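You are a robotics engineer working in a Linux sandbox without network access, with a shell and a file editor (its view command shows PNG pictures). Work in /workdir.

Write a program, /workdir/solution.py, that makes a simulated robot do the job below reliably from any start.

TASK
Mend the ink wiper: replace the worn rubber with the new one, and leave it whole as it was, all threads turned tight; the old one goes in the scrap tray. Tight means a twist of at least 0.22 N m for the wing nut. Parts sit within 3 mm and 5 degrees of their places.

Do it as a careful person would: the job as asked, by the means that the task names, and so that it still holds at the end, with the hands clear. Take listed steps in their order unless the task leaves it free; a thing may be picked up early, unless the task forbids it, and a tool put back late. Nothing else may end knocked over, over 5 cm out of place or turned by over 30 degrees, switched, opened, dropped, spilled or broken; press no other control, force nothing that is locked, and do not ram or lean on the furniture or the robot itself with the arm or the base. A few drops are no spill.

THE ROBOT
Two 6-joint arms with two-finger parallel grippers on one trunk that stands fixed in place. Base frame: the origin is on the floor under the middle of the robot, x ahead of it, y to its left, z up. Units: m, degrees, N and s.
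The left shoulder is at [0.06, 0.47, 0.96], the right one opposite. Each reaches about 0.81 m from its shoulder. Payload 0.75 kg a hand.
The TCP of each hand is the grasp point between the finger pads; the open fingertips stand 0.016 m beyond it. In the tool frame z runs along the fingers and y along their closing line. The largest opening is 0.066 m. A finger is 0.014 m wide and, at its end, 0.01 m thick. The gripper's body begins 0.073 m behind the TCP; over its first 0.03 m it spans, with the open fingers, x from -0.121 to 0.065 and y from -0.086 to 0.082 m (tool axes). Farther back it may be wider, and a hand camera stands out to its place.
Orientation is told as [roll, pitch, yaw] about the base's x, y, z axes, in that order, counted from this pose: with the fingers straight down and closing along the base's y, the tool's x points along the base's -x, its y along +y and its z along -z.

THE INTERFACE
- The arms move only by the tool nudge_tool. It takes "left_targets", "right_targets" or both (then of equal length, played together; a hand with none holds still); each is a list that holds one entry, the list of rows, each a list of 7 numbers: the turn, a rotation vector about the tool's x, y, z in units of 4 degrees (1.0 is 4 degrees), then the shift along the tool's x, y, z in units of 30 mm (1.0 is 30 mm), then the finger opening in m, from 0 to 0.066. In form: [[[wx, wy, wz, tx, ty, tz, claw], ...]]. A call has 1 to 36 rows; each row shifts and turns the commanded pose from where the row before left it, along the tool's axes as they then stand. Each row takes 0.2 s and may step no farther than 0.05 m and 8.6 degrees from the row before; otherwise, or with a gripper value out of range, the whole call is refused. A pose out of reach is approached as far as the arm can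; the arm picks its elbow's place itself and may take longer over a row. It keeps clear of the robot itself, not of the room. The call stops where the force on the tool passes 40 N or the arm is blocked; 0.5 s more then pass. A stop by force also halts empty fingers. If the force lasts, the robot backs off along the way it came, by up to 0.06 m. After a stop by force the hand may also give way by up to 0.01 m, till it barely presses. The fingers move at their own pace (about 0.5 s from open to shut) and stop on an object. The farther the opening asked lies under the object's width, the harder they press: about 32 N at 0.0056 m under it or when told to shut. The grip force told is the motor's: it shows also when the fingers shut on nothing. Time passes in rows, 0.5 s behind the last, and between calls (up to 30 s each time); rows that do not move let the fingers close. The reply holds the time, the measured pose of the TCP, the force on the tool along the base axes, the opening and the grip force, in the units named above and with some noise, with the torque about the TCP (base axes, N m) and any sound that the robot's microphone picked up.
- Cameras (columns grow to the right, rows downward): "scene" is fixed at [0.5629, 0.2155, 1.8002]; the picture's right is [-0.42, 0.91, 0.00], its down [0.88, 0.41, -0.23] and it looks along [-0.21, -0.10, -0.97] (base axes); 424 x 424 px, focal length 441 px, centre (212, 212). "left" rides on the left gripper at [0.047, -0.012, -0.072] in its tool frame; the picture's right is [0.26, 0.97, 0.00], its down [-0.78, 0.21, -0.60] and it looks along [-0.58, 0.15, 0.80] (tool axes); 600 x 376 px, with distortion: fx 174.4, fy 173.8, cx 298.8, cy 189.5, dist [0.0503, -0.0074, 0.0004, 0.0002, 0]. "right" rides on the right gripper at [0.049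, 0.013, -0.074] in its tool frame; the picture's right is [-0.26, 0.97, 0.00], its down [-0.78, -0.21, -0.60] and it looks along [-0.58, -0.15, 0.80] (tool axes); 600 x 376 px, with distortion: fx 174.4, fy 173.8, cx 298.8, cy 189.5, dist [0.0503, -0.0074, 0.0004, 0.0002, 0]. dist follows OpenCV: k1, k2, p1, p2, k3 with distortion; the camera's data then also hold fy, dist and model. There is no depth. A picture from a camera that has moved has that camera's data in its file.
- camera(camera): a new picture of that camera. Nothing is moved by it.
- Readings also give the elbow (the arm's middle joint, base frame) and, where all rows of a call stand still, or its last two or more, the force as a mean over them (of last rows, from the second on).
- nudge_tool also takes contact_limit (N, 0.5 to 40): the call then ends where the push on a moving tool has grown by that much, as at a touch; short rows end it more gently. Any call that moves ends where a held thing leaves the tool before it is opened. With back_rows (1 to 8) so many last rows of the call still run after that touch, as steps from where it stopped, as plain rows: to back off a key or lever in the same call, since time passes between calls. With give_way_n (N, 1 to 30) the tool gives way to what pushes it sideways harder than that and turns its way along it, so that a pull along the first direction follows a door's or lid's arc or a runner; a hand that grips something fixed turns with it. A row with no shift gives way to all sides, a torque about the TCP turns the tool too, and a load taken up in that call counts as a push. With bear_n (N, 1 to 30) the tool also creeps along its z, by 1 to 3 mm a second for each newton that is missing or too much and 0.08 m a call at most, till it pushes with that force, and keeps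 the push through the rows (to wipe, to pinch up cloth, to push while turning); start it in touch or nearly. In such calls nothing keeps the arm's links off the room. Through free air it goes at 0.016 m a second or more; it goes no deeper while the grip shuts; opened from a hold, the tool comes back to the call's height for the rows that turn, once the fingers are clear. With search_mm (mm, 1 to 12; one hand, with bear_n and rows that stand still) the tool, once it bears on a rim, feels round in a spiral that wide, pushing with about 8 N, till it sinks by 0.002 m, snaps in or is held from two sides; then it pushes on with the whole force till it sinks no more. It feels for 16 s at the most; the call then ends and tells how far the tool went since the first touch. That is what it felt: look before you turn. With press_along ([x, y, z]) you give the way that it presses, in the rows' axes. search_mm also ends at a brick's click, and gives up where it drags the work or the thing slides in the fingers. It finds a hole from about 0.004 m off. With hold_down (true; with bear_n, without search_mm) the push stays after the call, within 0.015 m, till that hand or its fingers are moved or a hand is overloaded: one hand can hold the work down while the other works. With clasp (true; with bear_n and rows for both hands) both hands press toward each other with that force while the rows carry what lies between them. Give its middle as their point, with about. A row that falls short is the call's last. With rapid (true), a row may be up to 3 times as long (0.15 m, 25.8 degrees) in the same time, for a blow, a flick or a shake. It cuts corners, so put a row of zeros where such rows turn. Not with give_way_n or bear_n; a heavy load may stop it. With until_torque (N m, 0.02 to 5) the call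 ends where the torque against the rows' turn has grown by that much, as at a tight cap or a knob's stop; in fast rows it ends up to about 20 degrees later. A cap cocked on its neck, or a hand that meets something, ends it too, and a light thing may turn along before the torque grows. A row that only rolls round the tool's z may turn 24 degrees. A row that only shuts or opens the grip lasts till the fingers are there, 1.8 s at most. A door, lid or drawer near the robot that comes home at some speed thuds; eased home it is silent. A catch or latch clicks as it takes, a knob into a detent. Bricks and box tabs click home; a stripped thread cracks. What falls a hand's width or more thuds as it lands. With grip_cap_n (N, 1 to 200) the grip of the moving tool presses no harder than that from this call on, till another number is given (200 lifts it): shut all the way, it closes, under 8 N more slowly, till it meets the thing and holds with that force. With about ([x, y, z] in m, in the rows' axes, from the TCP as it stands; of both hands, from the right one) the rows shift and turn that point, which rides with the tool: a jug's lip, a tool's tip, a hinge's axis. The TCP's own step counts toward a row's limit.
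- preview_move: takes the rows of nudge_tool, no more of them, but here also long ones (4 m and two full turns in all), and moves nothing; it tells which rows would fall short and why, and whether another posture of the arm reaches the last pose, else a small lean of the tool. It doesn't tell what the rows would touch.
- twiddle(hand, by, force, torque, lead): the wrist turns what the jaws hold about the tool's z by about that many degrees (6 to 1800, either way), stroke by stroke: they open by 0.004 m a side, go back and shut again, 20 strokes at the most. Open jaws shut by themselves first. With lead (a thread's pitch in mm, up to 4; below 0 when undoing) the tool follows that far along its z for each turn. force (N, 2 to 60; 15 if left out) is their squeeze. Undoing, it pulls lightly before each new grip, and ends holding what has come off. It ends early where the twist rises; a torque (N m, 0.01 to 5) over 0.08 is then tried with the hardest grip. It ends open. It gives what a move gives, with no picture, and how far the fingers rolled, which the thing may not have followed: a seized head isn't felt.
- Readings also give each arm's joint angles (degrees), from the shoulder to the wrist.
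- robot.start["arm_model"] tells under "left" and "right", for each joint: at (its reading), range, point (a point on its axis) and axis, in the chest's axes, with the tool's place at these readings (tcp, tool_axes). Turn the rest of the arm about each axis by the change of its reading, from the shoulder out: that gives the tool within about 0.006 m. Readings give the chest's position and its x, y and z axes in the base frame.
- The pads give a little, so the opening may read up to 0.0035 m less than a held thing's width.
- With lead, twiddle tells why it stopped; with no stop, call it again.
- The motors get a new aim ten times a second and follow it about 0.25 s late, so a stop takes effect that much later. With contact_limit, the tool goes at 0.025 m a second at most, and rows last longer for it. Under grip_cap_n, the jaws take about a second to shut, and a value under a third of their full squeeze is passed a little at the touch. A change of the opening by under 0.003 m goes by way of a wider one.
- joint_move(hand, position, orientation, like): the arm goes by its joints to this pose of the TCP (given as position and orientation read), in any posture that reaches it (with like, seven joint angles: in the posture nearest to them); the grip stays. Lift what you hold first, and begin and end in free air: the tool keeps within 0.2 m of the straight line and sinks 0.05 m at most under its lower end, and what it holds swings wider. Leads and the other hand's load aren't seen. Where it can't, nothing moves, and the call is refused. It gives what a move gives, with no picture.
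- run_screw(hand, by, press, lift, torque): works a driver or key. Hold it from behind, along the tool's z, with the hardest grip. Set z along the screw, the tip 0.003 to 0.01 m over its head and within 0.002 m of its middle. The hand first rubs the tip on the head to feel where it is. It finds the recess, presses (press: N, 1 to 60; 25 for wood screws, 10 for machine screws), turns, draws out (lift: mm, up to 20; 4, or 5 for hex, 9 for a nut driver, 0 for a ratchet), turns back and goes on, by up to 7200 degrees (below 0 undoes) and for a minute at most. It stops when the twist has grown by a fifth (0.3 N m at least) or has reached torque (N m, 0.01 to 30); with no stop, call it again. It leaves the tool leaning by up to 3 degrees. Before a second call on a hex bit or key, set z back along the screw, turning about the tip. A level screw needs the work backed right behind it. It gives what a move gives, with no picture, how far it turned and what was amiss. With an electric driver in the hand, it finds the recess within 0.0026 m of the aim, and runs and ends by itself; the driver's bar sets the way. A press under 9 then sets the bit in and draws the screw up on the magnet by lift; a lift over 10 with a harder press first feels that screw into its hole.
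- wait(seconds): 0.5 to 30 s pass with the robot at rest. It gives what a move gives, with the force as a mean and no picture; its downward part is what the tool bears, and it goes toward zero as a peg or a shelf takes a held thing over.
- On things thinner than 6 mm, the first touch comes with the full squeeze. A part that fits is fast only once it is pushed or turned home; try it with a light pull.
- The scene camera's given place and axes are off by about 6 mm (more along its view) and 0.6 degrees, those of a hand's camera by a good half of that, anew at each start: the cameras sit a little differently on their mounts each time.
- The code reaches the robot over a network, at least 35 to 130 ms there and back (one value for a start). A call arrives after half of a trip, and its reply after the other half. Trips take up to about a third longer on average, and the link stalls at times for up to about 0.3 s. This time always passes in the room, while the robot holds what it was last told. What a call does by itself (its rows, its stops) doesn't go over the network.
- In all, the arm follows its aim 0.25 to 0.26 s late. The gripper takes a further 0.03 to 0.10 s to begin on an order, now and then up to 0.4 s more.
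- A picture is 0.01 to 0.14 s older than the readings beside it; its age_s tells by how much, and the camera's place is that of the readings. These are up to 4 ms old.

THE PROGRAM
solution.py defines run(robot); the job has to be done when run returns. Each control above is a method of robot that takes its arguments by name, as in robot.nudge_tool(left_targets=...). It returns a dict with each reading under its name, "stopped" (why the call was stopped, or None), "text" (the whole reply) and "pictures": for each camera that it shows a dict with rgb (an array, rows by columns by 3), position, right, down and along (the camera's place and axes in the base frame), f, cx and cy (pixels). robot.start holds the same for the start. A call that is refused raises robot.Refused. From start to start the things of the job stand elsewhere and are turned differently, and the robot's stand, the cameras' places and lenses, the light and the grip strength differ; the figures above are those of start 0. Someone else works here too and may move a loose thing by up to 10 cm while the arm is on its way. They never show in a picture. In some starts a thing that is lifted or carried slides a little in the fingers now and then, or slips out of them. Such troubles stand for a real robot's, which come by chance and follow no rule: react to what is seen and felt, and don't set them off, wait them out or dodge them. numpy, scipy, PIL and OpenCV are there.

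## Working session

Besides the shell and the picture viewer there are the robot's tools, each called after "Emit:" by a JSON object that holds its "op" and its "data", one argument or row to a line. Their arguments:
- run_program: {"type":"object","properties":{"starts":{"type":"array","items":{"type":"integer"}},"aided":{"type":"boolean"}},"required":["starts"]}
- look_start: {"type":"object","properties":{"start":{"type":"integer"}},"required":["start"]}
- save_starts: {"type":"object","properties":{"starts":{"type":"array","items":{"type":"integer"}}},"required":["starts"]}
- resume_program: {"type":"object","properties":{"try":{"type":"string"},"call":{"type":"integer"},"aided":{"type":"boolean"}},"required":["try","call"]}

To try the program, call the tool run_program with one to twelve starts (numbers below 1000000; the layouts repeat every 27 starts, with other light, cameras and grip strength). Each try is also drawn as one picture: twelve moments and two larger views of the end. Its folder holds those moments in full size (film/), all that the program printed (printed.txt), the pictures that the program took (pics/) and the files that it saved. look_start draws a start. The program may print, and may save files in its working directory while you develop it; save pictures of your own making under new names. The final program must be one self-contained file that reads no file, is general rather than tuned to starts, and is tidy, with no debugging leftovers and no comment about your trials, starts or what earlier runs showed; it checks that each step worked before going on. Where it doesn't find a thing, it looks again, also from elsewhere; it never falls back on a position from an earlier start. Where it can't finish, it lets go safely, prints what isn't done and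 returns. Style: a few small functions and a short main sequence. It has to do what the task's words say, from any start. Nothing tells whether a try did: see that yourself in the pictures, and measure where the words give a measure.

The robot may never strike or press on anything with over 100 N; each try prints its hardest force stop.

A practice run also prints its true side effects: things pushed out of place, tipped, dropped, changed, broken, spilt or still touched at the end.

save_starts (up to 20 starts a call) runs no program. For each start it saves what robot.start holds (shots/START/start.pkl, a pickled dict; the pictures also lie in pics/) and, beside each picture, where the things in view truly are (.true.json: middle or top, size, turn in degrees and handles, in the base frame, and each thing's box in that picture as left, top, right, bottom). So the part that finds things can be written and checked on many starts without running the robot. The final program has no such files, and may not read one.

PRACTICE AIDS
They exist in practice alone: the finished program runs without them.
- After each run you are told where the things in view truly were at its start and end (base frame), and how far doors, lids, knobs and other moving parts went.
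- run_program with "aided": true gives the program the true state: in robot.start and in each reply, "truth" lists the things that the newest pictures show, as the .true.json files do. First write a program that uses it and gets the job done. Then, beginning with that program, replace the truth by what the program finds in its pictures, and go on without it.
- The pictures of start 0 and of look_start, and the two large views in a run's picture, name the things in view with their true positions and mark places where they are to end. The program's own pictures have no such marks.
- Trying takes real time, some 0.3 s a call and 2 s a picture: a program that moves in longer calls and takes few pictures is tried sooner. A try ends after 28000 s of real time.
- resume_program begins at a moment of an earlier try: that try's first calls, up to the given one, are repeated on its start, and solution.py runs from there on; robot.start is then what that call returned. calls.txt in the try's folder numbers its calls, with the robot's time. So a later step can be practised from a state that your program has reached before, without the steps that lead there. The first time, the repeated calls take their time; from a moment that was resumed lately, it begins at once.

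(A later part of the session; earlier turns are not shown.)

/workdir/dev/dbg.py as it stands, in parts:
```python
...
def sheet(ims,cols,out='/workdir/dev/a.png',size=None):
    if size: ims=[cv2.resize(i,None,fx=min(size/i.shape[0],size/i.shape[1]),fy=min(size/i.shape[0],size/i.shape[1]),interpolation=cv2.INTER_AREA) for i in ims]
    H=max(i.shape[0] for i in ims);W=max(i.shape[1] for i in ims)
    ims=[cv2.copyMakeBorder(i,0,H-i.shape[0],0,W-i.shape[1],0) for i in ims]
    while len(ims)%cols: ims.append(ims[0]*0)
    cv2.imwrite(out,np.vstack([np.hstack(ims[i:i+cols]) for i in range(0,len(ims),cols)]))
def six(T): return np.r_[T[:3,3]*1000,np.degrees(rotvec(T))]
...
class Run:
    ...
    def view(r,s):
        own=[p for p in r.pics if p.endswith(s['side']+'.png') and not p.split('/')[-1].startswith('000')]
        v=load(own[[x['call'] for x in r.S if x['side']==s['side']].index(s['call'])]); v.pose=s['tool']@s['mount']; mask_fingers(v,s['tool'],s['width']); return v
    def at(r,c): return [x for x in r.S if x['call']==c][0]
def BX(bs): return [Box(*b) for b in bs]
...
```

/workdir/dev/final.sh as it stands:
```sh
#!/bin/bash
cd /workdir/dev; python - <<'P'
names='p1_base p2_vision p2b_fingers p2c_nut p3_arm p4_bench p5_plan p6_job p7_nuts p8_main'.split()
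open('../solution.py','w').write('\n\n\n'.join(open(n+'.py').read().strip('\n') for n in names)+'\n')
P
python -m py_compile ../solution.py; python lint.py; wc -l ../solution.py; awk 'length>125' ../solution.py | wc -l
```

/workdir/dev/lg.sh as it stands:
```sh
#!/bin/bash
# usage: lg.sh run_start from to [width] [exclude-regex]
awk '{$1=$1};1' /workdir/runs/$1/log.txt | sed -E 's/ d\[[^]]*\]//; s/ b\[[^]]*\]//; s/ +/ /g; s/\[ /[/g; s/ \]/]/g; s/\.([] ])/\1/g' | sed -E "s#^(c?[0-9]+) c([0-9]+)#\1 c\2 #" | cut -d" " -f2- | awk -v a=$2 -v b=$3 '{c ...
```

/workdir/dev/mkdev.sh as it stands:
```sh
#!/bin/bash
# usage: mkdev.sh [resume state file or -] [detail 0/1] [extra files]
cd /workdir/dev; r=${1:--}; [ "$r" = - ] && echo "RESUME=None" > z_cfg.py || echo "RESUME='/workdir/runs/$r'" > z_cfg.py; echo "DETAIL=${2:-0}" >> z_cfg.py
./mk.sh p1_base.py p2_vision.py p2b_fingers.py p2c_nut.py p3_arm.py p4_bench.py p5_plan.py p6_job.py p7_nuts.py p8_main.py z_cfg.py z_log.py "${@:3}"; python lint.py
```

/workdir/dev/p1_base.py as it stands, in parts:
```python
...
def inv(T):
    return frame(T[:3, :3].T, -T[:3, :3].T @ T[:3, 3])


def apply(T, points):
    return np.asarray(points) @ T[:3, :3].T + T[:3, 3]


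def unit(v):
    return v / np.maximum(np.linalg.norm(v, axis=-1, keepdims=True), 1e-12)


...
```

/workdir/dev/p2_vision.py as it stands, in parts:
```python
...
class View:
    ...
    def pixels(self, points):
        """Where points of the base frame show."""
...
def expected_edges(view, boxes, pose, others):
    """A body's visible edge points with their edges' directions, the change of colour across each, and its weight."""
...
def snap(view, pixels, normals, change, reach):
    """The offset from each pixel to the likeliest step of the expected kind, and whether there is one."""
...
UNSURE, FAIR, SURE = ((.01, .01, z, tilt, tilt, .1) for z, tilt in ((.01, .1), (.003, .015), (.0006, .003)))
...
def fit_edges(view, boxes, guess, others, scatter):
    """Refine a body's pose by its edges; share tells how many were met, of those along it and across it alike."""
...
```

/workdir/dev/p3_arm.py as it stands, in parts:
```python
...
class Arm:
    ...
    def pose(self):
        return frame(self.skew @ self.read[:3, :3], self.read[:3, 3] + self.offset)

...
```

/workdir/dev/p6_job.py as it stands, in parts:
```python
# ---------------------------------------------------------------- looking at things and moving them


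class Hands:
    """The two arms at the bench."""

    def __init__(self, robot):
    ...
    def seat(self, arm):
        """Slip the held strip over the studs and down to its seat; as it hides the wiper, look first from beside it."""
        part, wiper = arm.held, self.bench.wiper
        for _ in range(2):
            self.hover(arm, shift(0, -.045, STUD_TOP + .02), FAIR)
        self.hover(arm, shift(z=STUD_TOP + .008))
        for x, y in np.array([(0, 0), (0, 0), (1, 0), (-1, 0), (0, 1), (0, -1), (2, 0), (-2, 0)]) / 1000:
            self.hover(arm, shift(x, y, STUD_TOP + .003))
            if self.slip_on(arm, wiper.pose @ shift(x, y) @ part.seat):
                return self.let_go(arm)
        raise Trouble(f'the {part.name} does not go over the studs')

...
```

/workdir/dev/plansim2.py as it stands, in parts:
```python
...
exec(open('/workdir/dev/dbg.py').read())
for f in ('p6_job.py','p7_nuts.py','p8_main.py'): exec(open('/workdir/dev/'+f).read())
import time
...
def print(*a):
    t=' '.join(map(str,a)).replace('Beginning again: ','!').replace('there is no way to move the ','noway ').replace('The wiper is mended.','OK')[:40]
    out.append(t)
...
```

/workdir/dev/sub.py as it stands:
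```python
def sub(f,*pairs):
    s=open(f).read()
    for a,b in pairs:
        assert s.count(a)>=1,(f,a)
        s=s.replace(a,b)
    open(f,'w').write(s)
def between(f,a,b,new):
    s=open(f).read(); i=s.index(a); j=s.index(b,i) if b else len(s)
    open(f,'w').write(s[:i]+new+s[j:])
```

```bash
cd /workdir/dev; grep -n "=====\|TROUBLE" /workdir/runs/035_start288/log.txt | head -40; ./lg.sh 035_start288 560 640 170
```

```text
1:   0 c0    ===== true_up wiper
12:  37 c26   ===== put_by wing nut0
85: 271 c241  ===== put_by wing nut1
143: 466 c409  ===== put_by clamp bar
164: 535 c472  ===== remove worn rubber
188: 601 c539  ===== fit new rubber
242: 711 c663   TROUBLE the new rubber does not go over the studs
285: 784 c757   TROUBLE the new rubber does not go over the studs
323: 890 c854  ===== fit clamp bar
355: 964 c921  ===== fasten wing nut0
518:1433 c1355 ===== fasten wing nut1
614:1763 c1641 ===== throw_out worn rubber
622:1772 c1648 ===== put_back wiper
c560  creep 40.1>35.3 of 35.8 [-0.7 0.1 -0.1] tilt0.8
c562  closed w49.3 [-11.4 -10.4 14.2]
c566  creep 35.0>45.6 of 45.0 [-0.1 0.5 0] tilt0.1
c567  regard [-0.6 0.6 0.5 2.2 -0.2 0.4] s0.95 n144 k4 rel [-206.7 14.5 33.2 3.2 -7.2 -13.6] true [-216.6 9.7 31 -15]t5
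c567  leg left g0.4 [332 -54 760 -101.7] True
c567  seat left
c571  locate wiper [0.3 4.4 3.8 1 -0.4 0.6] s0.97 n129 k2
c571  regard [-0.3 -0.4 -6.9 -2 3.6 -0.3] s0.98 n147 k4 rel [0.3 -48.8 45.3 -2.6 3.6 -0.9] true [-0.4 -48.7 48 -1]t4
c573  locate wiper [-0.1 0.7 -0.4 0.4 -0 0.1] s0.96 n138 k2
c573  regard [0.1 0 -0.1 -0 -0.1 -0] s0.99 n140 k4 rel [0.7 -46.5 50.8 -0.6 0.1 -0.1] true [0 -46.5 53 0]t0
c575  locate wiper [4.5 0.3 0 0 -0 0.1] s1.00 n43 k2
c575  regard [0.1 0 0.1 -0.1 0.1 -0] s1.00 n139 k4 rel [-5.3 -0.1 49.7 -0.1 -0.2 -0.3] true [-2.9 0.9 52 0]t0
c583  creep 70.4>56.1 of 56.0 [0.8 0.3 -0.1] tilt0.5
c584  locate wiper [-1.2 0.5 0.3 0 0 0.1] s0.85 n80 k2
c584  regard [-0.1 -0 -0 -0.2 -0 -0] s1.00 n137 k4 rel [1.7 -1.2 35.9 0.2 -1.2 -0] true [3.4 0.2 39 0]t1
c591  creep 56.1>54.9 of 27.0 TOUCH [0.8 1.1 0.2] tilt0.5
c594  creep 54.9>55.3 of 55.9 [-0.5 0 -0.2] tilt0.3
c595  locate wiper [2.6 0.3 0.4 0 0 0.2] s0.89 n83 k2
c595  regard [0.1 0 -0.2 0.1 1.6 0] s0.96 n135 k4 rel [-2.7 0.1 34.7 -0.4 -0 0] true [1.8 1.9 38 1]t0
c602  creep 55.0>54.2 of 26.9 TOUCH [-0.7 1 0] tilt0.4
c606  creep 54.2>55.3 of 55.9 [-0.2 -0.7 0.3] tilt0.4
c607  locate wiper [-1.6 -0.5 -0.2 -0 -0 -0.1] s0.92 n80 k2
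c607  regard [-0.3 -0 0 0.1 0.8 -0] s0.99 n136 k4 rel [1.5 0.4 35.5 0.1 -0 -0.2] true [4.1 1.4 38 0]t1
c616  creep 55.0>54.6 of 27.0 TOUCH [-1 0.6 0.1] tilt0.6
c618  creep 54.6>55.7 of 55.8 [1.2 -0.1 -0] tilt1.4
c619  locate wiper [-0.3 -1.3 0.4 0 0 0] s0.92 n83 k2
c619  regard [-0.1 0 0.1 0.1 0 -0] s1.00 n137 k4 rel [-0.9 -0.3 35.2 -1.2 0 -0] true [2.2 -0 38 1]t1
c621  creep 55.3>54.7 of 27.1 TOUCH [-0.4 -0.1 0.4] tilt0.3
c623  creep 54.7>56.2 of 56.1 [-0.2 0.8 -0.2] tilt0.3
c624  locate wiper [1.2 -0.4 0.5 0.1 -0 -0.5] s0.94 n78 k2
c624  regard [0.1 0 0.1 0 -0.2 0] s1.00 n139 k4 rel [-0.4 1.9 35.8 -1 -0.6 0.7] true [3.4 2.3 39 0]t0
c628  creep 56.2>54.0 of 26.9 TOUCH [0.3 0.3 -0] tilt0.2
c632  creep 54.0>55.5 of 55.9 [0.2 -0.3 0.5] tilt0.6
c633  locate wiper [-1.4 -0.3 -0.1 -0 0 0.4] s0.92 n87 k2
c633  regard [-0.1 0 -0.1 0 0.3 -0] s1.00 n138 k4 rel [1 -1.2 35.5 -1 -0.1 -0.9] true [3.6 -0.8 39 0]t1
c639  creep 54.4>54.1 of 27.1 TOUCH [-0.4 1.1 -0.2] tilt0.4
```

```bash
cd /workdir/dev; cat > an90.py <<'P'
exec(open('/workdir/dev/dbg.py').read())
R=Run('035_start288'); ims=[]
for c in (573,595,624):
    s=R.at(c); v=R.view(s); kind,name,boxes,guess,others,vp=s['fits'][0]; v.pose=vp; pose=s['found'][0][1]
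    boxes=BX(boxes); others=[(BX(b),p) for b,p in others]
    print(c,six(inv(pose)@vp))
    for raw in (1,0):
        sc=8; im=cv2.resize(np.clip(v.rgb[:,:,::-1],0,255).astype(np.uint8),None,fx=sc,fy=sc,interpolation=cv2.INTER_CUBIC)
        P,n,ch,al=expected_edges(v,boxes,pose,others); uv=v.pixels(apply(pose,P[:,:3])); off,met=snap(v,uv,n,ch,2)
        if not raw:
            for q,m,o,p in zip(uv,met,off,P): cv2.circle(im,tuple(np.round(((q+.5)*sc-.5)*16).astype(int)),40,((255,0,0) if p[3]==1 else (0,255,255)) if m and abs(o)<1 else (0,0,255) if m else (255,0,255),-1,cv2.LINE_AA,4)
        ends=[v.pixels(apply(pose,(x,.03,.02))) for x in(-.09,.09)]; e=min(ends,key=lambda q:q[1]); 
        lo=np.maximum((e-(35,20))*sc,0).astype(int); ims.append(im[lo[1]:lo[1]+50*sc,lo[0]:lo[0]+70*sc])
sheet(ims,2)
P
python an90.py
```

```text
573 [-70.28 -71.18 130.77  83.64 112.52  46.87]
595 [-76.16 -25.22 112.4   82.5  111.29  48.35]
624 [-74.9  -23.26 112.12  80.6  111.09  48.48]
```

View /workdir/dev/a.png

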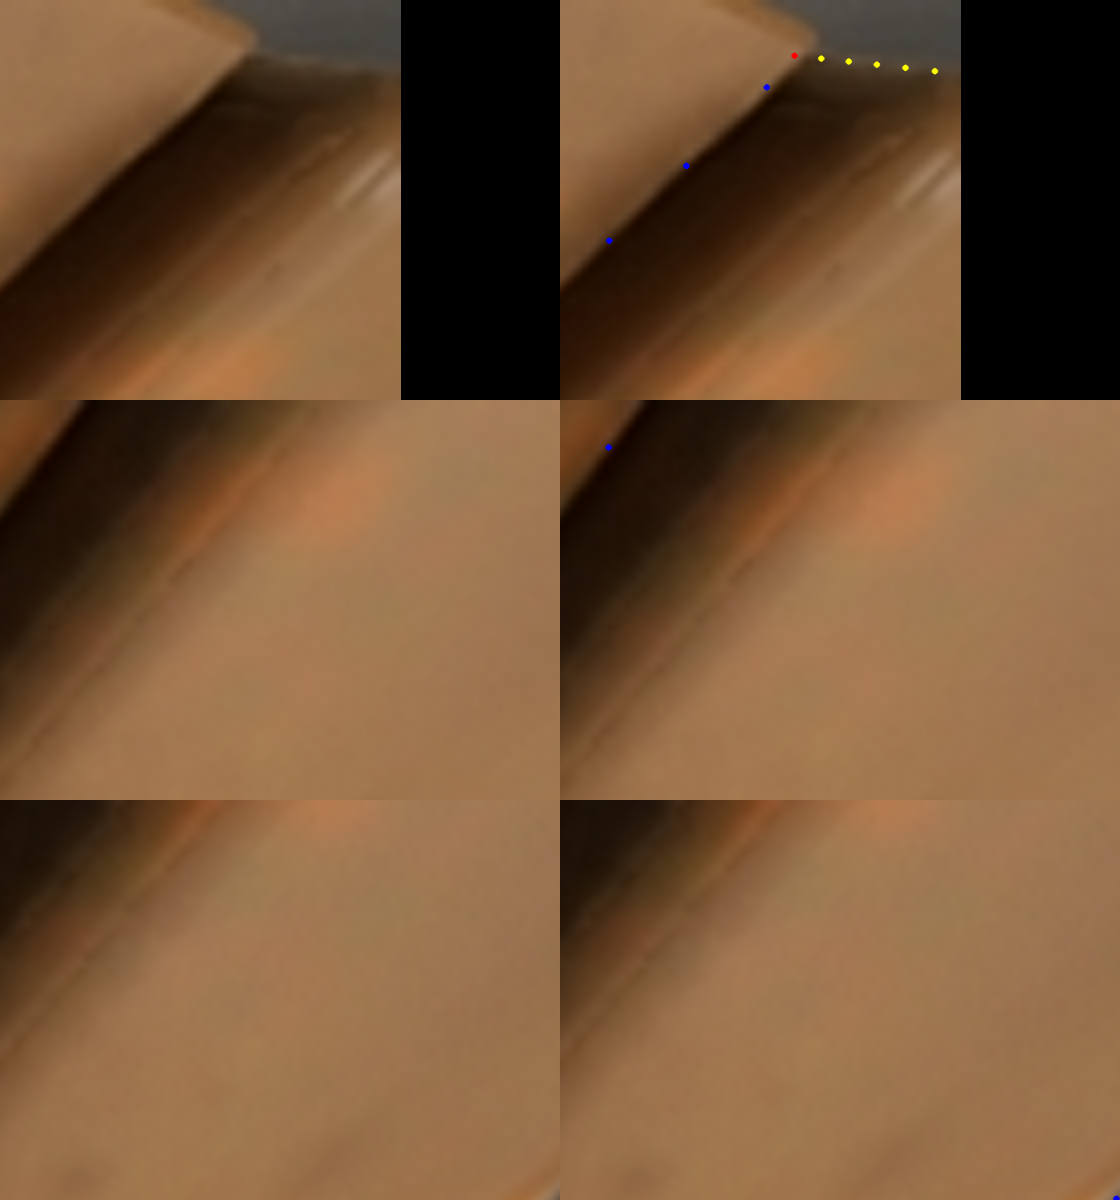

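```bash
cd /workdir/dev; cat > an90.py <<'P'
exec(open('/workdir/dev/dbg.py').read())
R=Run('035_start288'); ims=[]
for c in (573,624):
    s=R.at(c); v=R.view(s); kind,name,boxes,guess,others,vp=s['fits'][0]; v.pose=vp; pose=s['found'][0][1]
    boxes=BX(boxes); others=[(BX(b),p) for b,p in others]
    sc=2; im=cv2.resize(np.clip(v.rgb[:,:,::-1],0,255).astype(np.uint8),None,fx=sc,fy=sc,interpolation=cv2.INTER_CUBIC)
    P,n,ch,al=expected_edges(v,boxes,pose,others); uv=v.pixels(apply(pose,P[:,:3])); off,met=snap(v,uv,n,ch,2)
    for q,m,o,p in zip(uv,met,off,P): cv2.circle(im,tuple(np.round(((q+.5)*sc-.5)*16).astype(int)),25,((255,0,0) if p[3]==1 else (0,255,255)) if m and abs(o)<1 else (0,0,255) if m else (255,0,255),-1,cv2.LINE_AA,4)
    ims.append(im[:640]); print(np.c_[P[:,:3]*1000,off,met,al][P[:,3]!=1].round(1))
sheet(ims,1)
P
python an90.py
```

```text
[[ 90.   -7.   10.   -3.4   0.    1. ]
 [ 90.   -5.5  10.   -0.4   1.    1. ]
 [ 90.   -4.   10.   -0.2   1.    1. ]
 [ 90.   -2.5  10.    0.    1.    1. ]
 [ 90.   -1.   10.    0.    1.    1. ]
 [ 90.    0.5  10.    0.3   1.    1. ]
 [ 90.    2.   10.    0.1   1.    1. ]
 [ 90.    3.5  10.   -0.    1.    1. ]
 [ 90.    5.   10.   -0.1   1.    1. ]
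 [ 90.    6.5  10.   -0.3   1.    1. ]
 [ 90.    8.   10.   -0.    1.    1. ]
 [ 90.    9.5  10.   -0.    1.    1. ]
 [ 90.   11.   10.    0.    1.    1. ]
 [ 90.   12.5  10.    0.3   1.    1. ]
 [-20.   25.   18.    0.    1.    1. ]
 [-20.   26.5  18.   -0.1   1.    1. ]
 [-20.   28.   18.   -0.    1.    1. ]
 [-20.   14.   12.   -0.    1.    1. ]
 [-20.   14.   13.5  -0.    1.    1. ]
 [-20.   14.   15.    0.1   1.    1. ]
 [ 20.   26.5  10.   -0.5   1.    1. ]
 [ 20.   28.   10.    2.2   1.    1. ]
 [ 90.   16.   18.   -0.2   1.    0.4]
 [ 90.   17.5  18.   -0.    1.    1. ]
 [ 90.   19.   18.    0.1   1.    1. ]
 [ 90.   14.   12.    0.5   1.    1. ]
 [ 90.   14.   13.5   0.8   1.    1. ]
 [ 90.   14.   15.    0.2   1.    0.4]
 [-90.   35.3  13.   -1.6   1.    0.4]
 [-90.   35.3  14.5   0.3   1.    1. ]
 [-90.   35.3  16.   -0.3   1.    1. ]
 [-90.   35.3  17.5   0.1   1.    1. ]
 [-90.   35.3  19.   -0.2   1.    1. ]
 [-90.   35.3  20.5   0.1   1.    1. ]]
[[87.4 38.  27.4 -0.1  1.   1. ]
 [87.4 39.5 27.4 -0.2  1.   1. ]
 [87.4 41.  27.4 -0.3  1.   1. ]
 [87.4 42.5 27.4 -0.1  1.   1. ]
 [87.4 44.  27.4  0.   1.   1. ]
 [87.4 45.5 27.4  0.3  1.   1. ]
 [87.4 47.  27.4  0.1  1.   1. ]
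 [87.4 48.5 27.4  0.1  1.   1. ]
 [87.4 50.  27.4  0.2  1.   1. ]
 [87.4 51.5 27.4  0.   1.   1. ]
 [87.4 53.  27.4  0.1  1.   1. ]
 [86.7 31.3 17.5  0.2  1.   1. ]
 [86.7 31.3 19.  -0.6  1.   1. ]
 [86.7 31.3 20.5 -1.5  1.   0.4]]
```

View /workdir/dev/a.png

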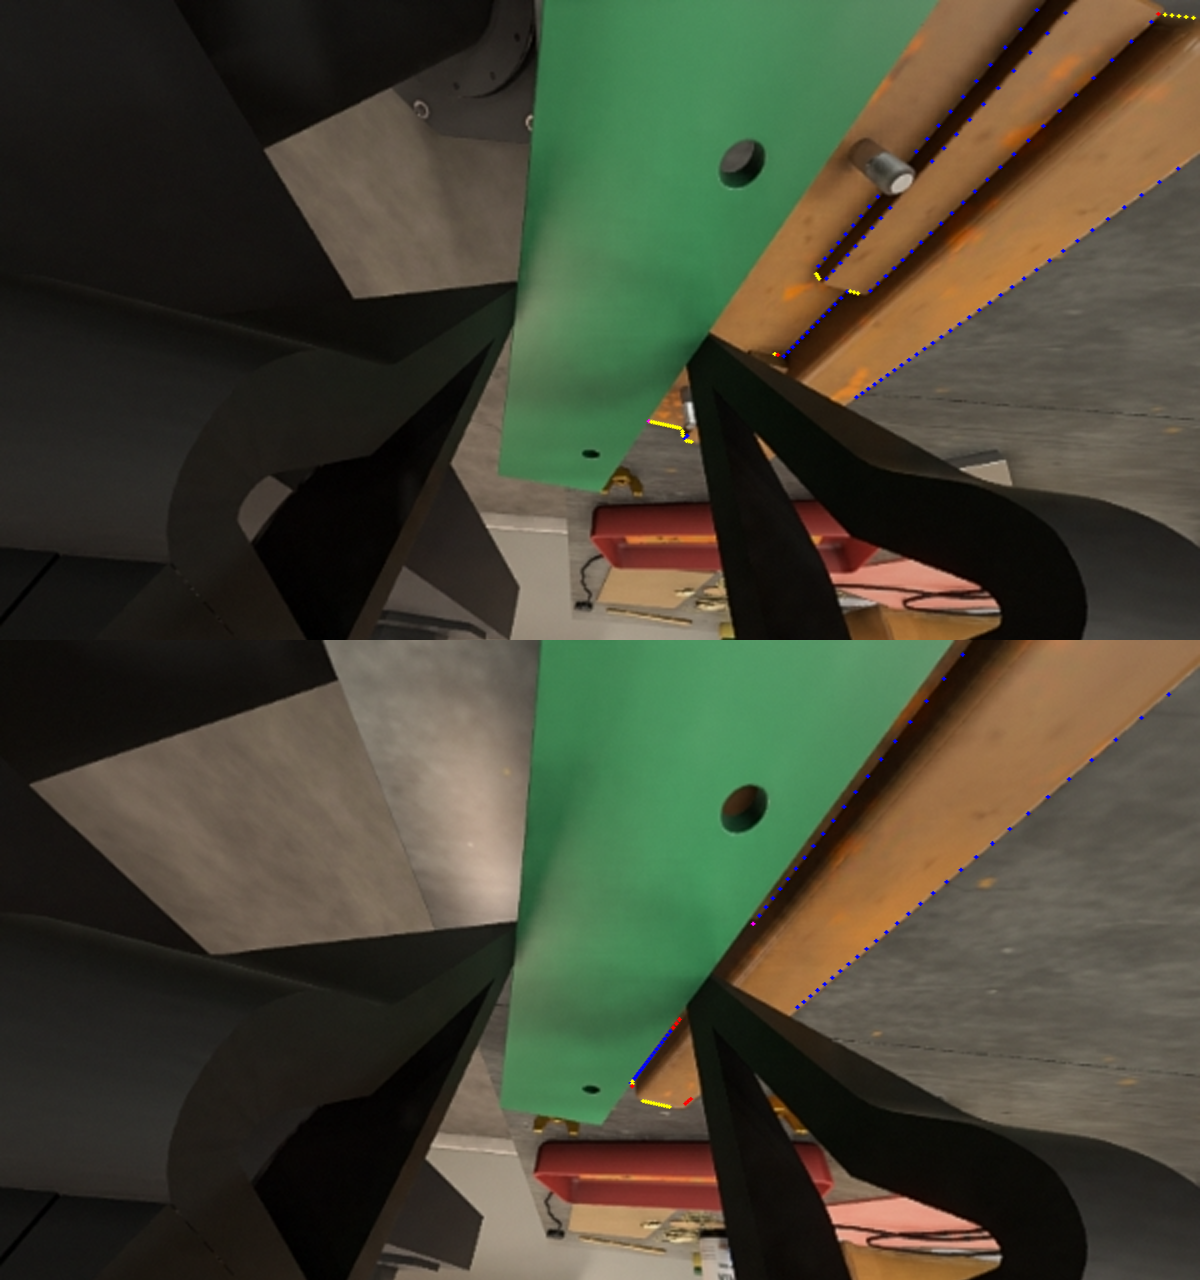

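```bash
cd /workdir/dev; cat > an91.py <<'P'
exec(open('/workdir/dev/dbg.py').read())
from multiprocessing import Pool
_ee=expected_edges
def ee(view,boxes,pose,others):
    f,n,c,a=_ee(view,boxes,pose,others)
    k=~((f[:,6]>0)&(f[:,3]!=1)) if len(f) else slice(None)
    return f[k],n[k],c[k],a[k]
def one(d):
    global expected_edges
    try: R=Run(d)
    except Exception: return []
    out=[]
    for s in R.S[::3]:
        for k,(kind,name,boxes,guess,others,vp) in enumerate(s['fits']):
            if kind!='locate' or name!='wiper' or k>=len(s['found']): continue
            v=R.view(s); v.pose=vp; pose=s['found'][k][1]; boxes=BX(boxes); others=[(BX(b),p) for b,p in others]
            expected_edges=ee
            f=fit_edges(v,boxes,pose,others,FAIR); e=ee(v,boxes,f.pose,others)[0]
            expected_edges=_ee
            if f.share<.85 or not len(e) or (e[:,3]!=1).sum()<25: continue
            P,n,ch,al=_ee(v,boxes,f.pose,others); uv=v.pixels(apply(f.pose,P[:,:3])); off,met=snap(v,uv,n,ch,4)
            eye=apply(inv(f.pose),v.pose[:3,3])
            for ax in (0,1,2):
              for sg in (-1,1):
                m=(P[:,6]>0)&(P[:,3+ax]==1)&met&(al==1)
                m&=(np.sign(P[:,0])==sg) if ax else (np.sign(P[:,1]-.046)==sg)
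                if ax!=2: m&=P[:,2]>.015
                if m.sum()<5: continue
                ray=unit(P[m,:3]-eye); side=unit(np.cross(P[m,3:6],ray)); side*=np.sign(((P[m,:3]-(0,.046,.014))*(1-P[m,3:6])*side).sum(1,keepdims=True)) if ax==0 else np.sign(side[:,:1]*sg)
                dp=((v.pixels(apply(f.pose,P[m,:3]+.001*side))-uv[m])*n[m]).sum(1)
                a=np.abs(side).mean(0); out.append((ax,np.median(off[m]/dp),a.sum()-1,np.abs(dp).mean()))
    return out
D=sorted(glob.glob('/workdir/runs/03[2-5]_*'))[:20]
with Pool(2) as p: A=np.array(sum(p.map(one,D),[]))
for ax in (0,1,2):
    for lo,hi in ((0,.15),(.15,.3),(.3,.38),(.38,.5)):
        m=(A[:,0]==ax)&(A[:,2]>=lo)&(A[:,2]<hi)
        if m.sum(): print(ax,lo,hi,m.sum(),'outward mm',np.percentile(A[m,1],[10,50,90]),'sharp would be',5*A[m,2].mean().round(2),'px/mm',A[m,3].mean().round(2))
P
OMP_NUM_THREADS=1 timeout 560 python an91.py
```

```text
0 0 0.15 7 outward mm [0.01 0.01 0.02] sharp would be 0.55 px/mm 2.73
0 0.15 0.3 10 outward mm [0.05 0.09 0.35] sharp would be 1.2 px/mm 1.33
0 0.3 0.38 73 outward mm [0.02 0.07 0.13] sharp would be 1.7999999999999998 px/mm 1.2
0 0.38 0.5 281 outward mm [-0.07 -0.    0.06] sharp would be 2.0 px/mm 1.15
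1 0 0.15 44 outward mm [-0.88 -0.23  0.18] sharp would be 0.55 px/mm 1.72
1 0.15 0.3 126 outward mm [-0.37 -0.05  0.27] sharp would be 1.1500000000000001 px/mm 1.75
1 0.3 0.38 75 outward mm [-0.29  0.12  0.42] sharp would be 1.7000000000000002 px/mm 1.13
1 0.38 0.5 206 outward mm [-0.48  0.01  0.37] sharp would be 2.05 px/mm 1.11
2 0 0.15 32 outward mm [-0.8  -0.39 -0.01] sharp would be 0.3 px/mm 1.3
2 0.15 0.3 43 outward mm [-0.76 -0.05  0.22] sharp would be 1.25 px/mm 1.93
2 0.3 0.38 94 outward mm [-0.66 -0.17  0.14] sharp would be 1.75 px/mm 1.4
2 0.38 0.5 24 outward mm [-0.91 -0.24  0.08] sharp would be 1.9500000000000002 px/mm 1.71
```

```bash
cd /workdir/dev; python - <<'P'
from sub import *
sub('p6_job.py',("""        for x, y in np.array([(0, 0), (0, 0), (1, 0), (-1, 0), (0, 1), (0, -1), (2, 0), (-2, 0)]) / 1000:
""","""        for x, y in SEAT_SEARCH:
"""),("""# ---------------------------------------------------------------- looking at things and moving them

""","""# ---------------------------------------------------------------- looking at things and moving them

# Where a strip is tried on the studs; its place along the wiper is the harder to see.
SEAT_SEARCH = .0012 * np.array([(0, 0), (0, 0), (1, 0), (-1, 0), (0, 1), (0, -1), (2, 0), (-2, 0), (3, 0), (-3, 0)])

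"""))
P
./final.sh; ./mkdev.sh; (OMP_NUM_THREADS=1 timeout 500 python plansim2.py 1 1 1 2>&1 | tail -5) ; sed -n 1,73p plansim2.py | tail -25
```

```text
undefined set()
unused [] []
1863 ../solution.py
0
undefined set()
unused [] []
1_0 L5 GOOD 0 14 W:l0.4(114,24) Ul0.0 (moved) Ul0.0 (moved) bar:l0.5 (moved) old:l1.1 (moved) new:l0.0S (moved) bar:l0.0S (moved) nut:l0.0Sl0.0 (moved) nut:l0.0Sl0.2 old:l1.1 old:r0.8 W:l0.0(114,24) OK home 2,1 [18s]
1_2 L7 GOOD 4 20 W:l0.4(61,0) Ul0.0 (moved) Ul0.0 (moved) bar:l1.4 (moved) W:l0.8(73,8) old:r1.1 W:l0.4(61,0) new:l0.0S (moved) !noway clamp bar (moved) (moved) !noway clamp bar (moved) nut:l0.0 (moved) (moved) !noway clamp bar (moved) nut:l1.1 (moved) (moved) !noway clamp bar (moved) nut:l0.0 (moved) nut:l0.0 (moved) nut:l0.0 (moved) (moved) bar:l1.7S (moved) nut:l0.0Sl0.0 (moved) nut:l1.1 (moved) nut:l0.0Sl0.0 W:l0.0(54,8) OK home 6,0 [137s]
1_16 L3 GOOD 3 12 Ul0.0 (moved) Ur0.0 (moved) bar:l0.0 (moved) old:r0.4 new:l0.0S (moved) bar:l0.0S (moved) !noway wing nut (moved) nut:r0.0 (moved) (moved) !noway wing nut (moved) (moved) !noway wing nut (moved) (moved) nut:l1.1 (moved) nut:l0.0Sl0.0 (moved) nut:r0.0Sr0.0 OK home 0,0 [32s]
1_17 L21 FAIL 14 11 !a wing nut is out of reach new:l0.3 (moved) !a wing nut is out of reach (moved) !a wing nut is out of reach (moved) !a wing nut is out of reach (moved) new:l1.7 (moved) !a wing nut is out of reach (moved) new:r0.0 (moved) !a wing nut is out of reach (moved) new:r0.0 (moved) !a wing nut is out of reach (moved) !a wing nut is out of reach (moved) new:r2.0 (moved) !a wing nut is out of reach (moved) !a wing nut is out of reach (moved) new:r0.8 (moved) new:r0.8 (moved) new:r0.4 (moved) !a wing nut is out of reach (moved) !a wing nut is out of reach (moved) !a wing nut is out of reach (moved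) new:r0.3 (moved) !a wing nut is out of reach Stopped: the work on the wing nut keeps  home 0,0 [72s]
    start_nut=seat
    def approach(self,nut,*a):
        arm=min(self.arms,key=lambda a:nut_effort(a,self.bench.place(nut))); e=nut_effort(arm,self.bench.place(nut))
        if np.isinf(e): raise NoWay('a wing nut is out of reach')
        return arm,e
    def unscrew(self,nut):
        arm,e=self.approach(nut); self.take(arm,nut,min((g for g,in NUT_GRIPS[:2]),key=lambda g:abs(arm.roll_for(self.bench.place(nut)@g.pose)))); out[-1]=f'U{arm.side[0]}{e:.1f}'
    def run_down(self,nut): arm,e=self.approach(nut); out[-1]+=f'{arm.side[0]}{e:.1f}'
    def tighten(self,nut): nut.tight=True
    def withdraw(self):
        b=self.bench; out.append(f'home {gap(b.wiper.pose,self.home)*1000:.0f},{angle(b.wiper.pose,self.home):.0f}')
        for p in b.parts:
            if not p.mounted: draw(b,p,(255,0,255))
exec(open('simhook.py').read())
Job=Sim; _print=print
def print(*a):
    t=' '.join(map(str,a)).replace('Beginning again: ','!').replace('there is no way to move the ','noway ').replace('The wiper is mended.','OK')[:40]
    out.append(t)
for seed,(k,I) in product(range(seed,seed+99),enumerate(INIT)):
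    if LAYS and I['layout'] not in LAYS or 'state5.' in I['state'] and I['layout'] not in (5,7,9): continue
    S=pickle.load(open(I['state'],'rb')); rng=np.random.default_rng(k+100*seed); r=R(); r.start=S['start']; out=[]; t=time.time()
    v=load(I['scene'])
    im=np.clip(plan(v,MAP,MAP_HALF,MAP_GRAIN)[0][:,:,::-1],0,255).astype(np.uint8).copy()
    run(r); _print(f"{seed}_{k} L{I['layout']}",'GOOD' if 'OK' in out else 'FAIL',sum(o[0]=='!' for o in out),len([o for o in out if o[0] not in '!(']),' '.join(out),f'[{time.time()-t:.0f}s]',flush=True)
    if 'OK' not in out: cv2.imwrite(f'simfail_{seed}_{k}.png',im[::-1])
```

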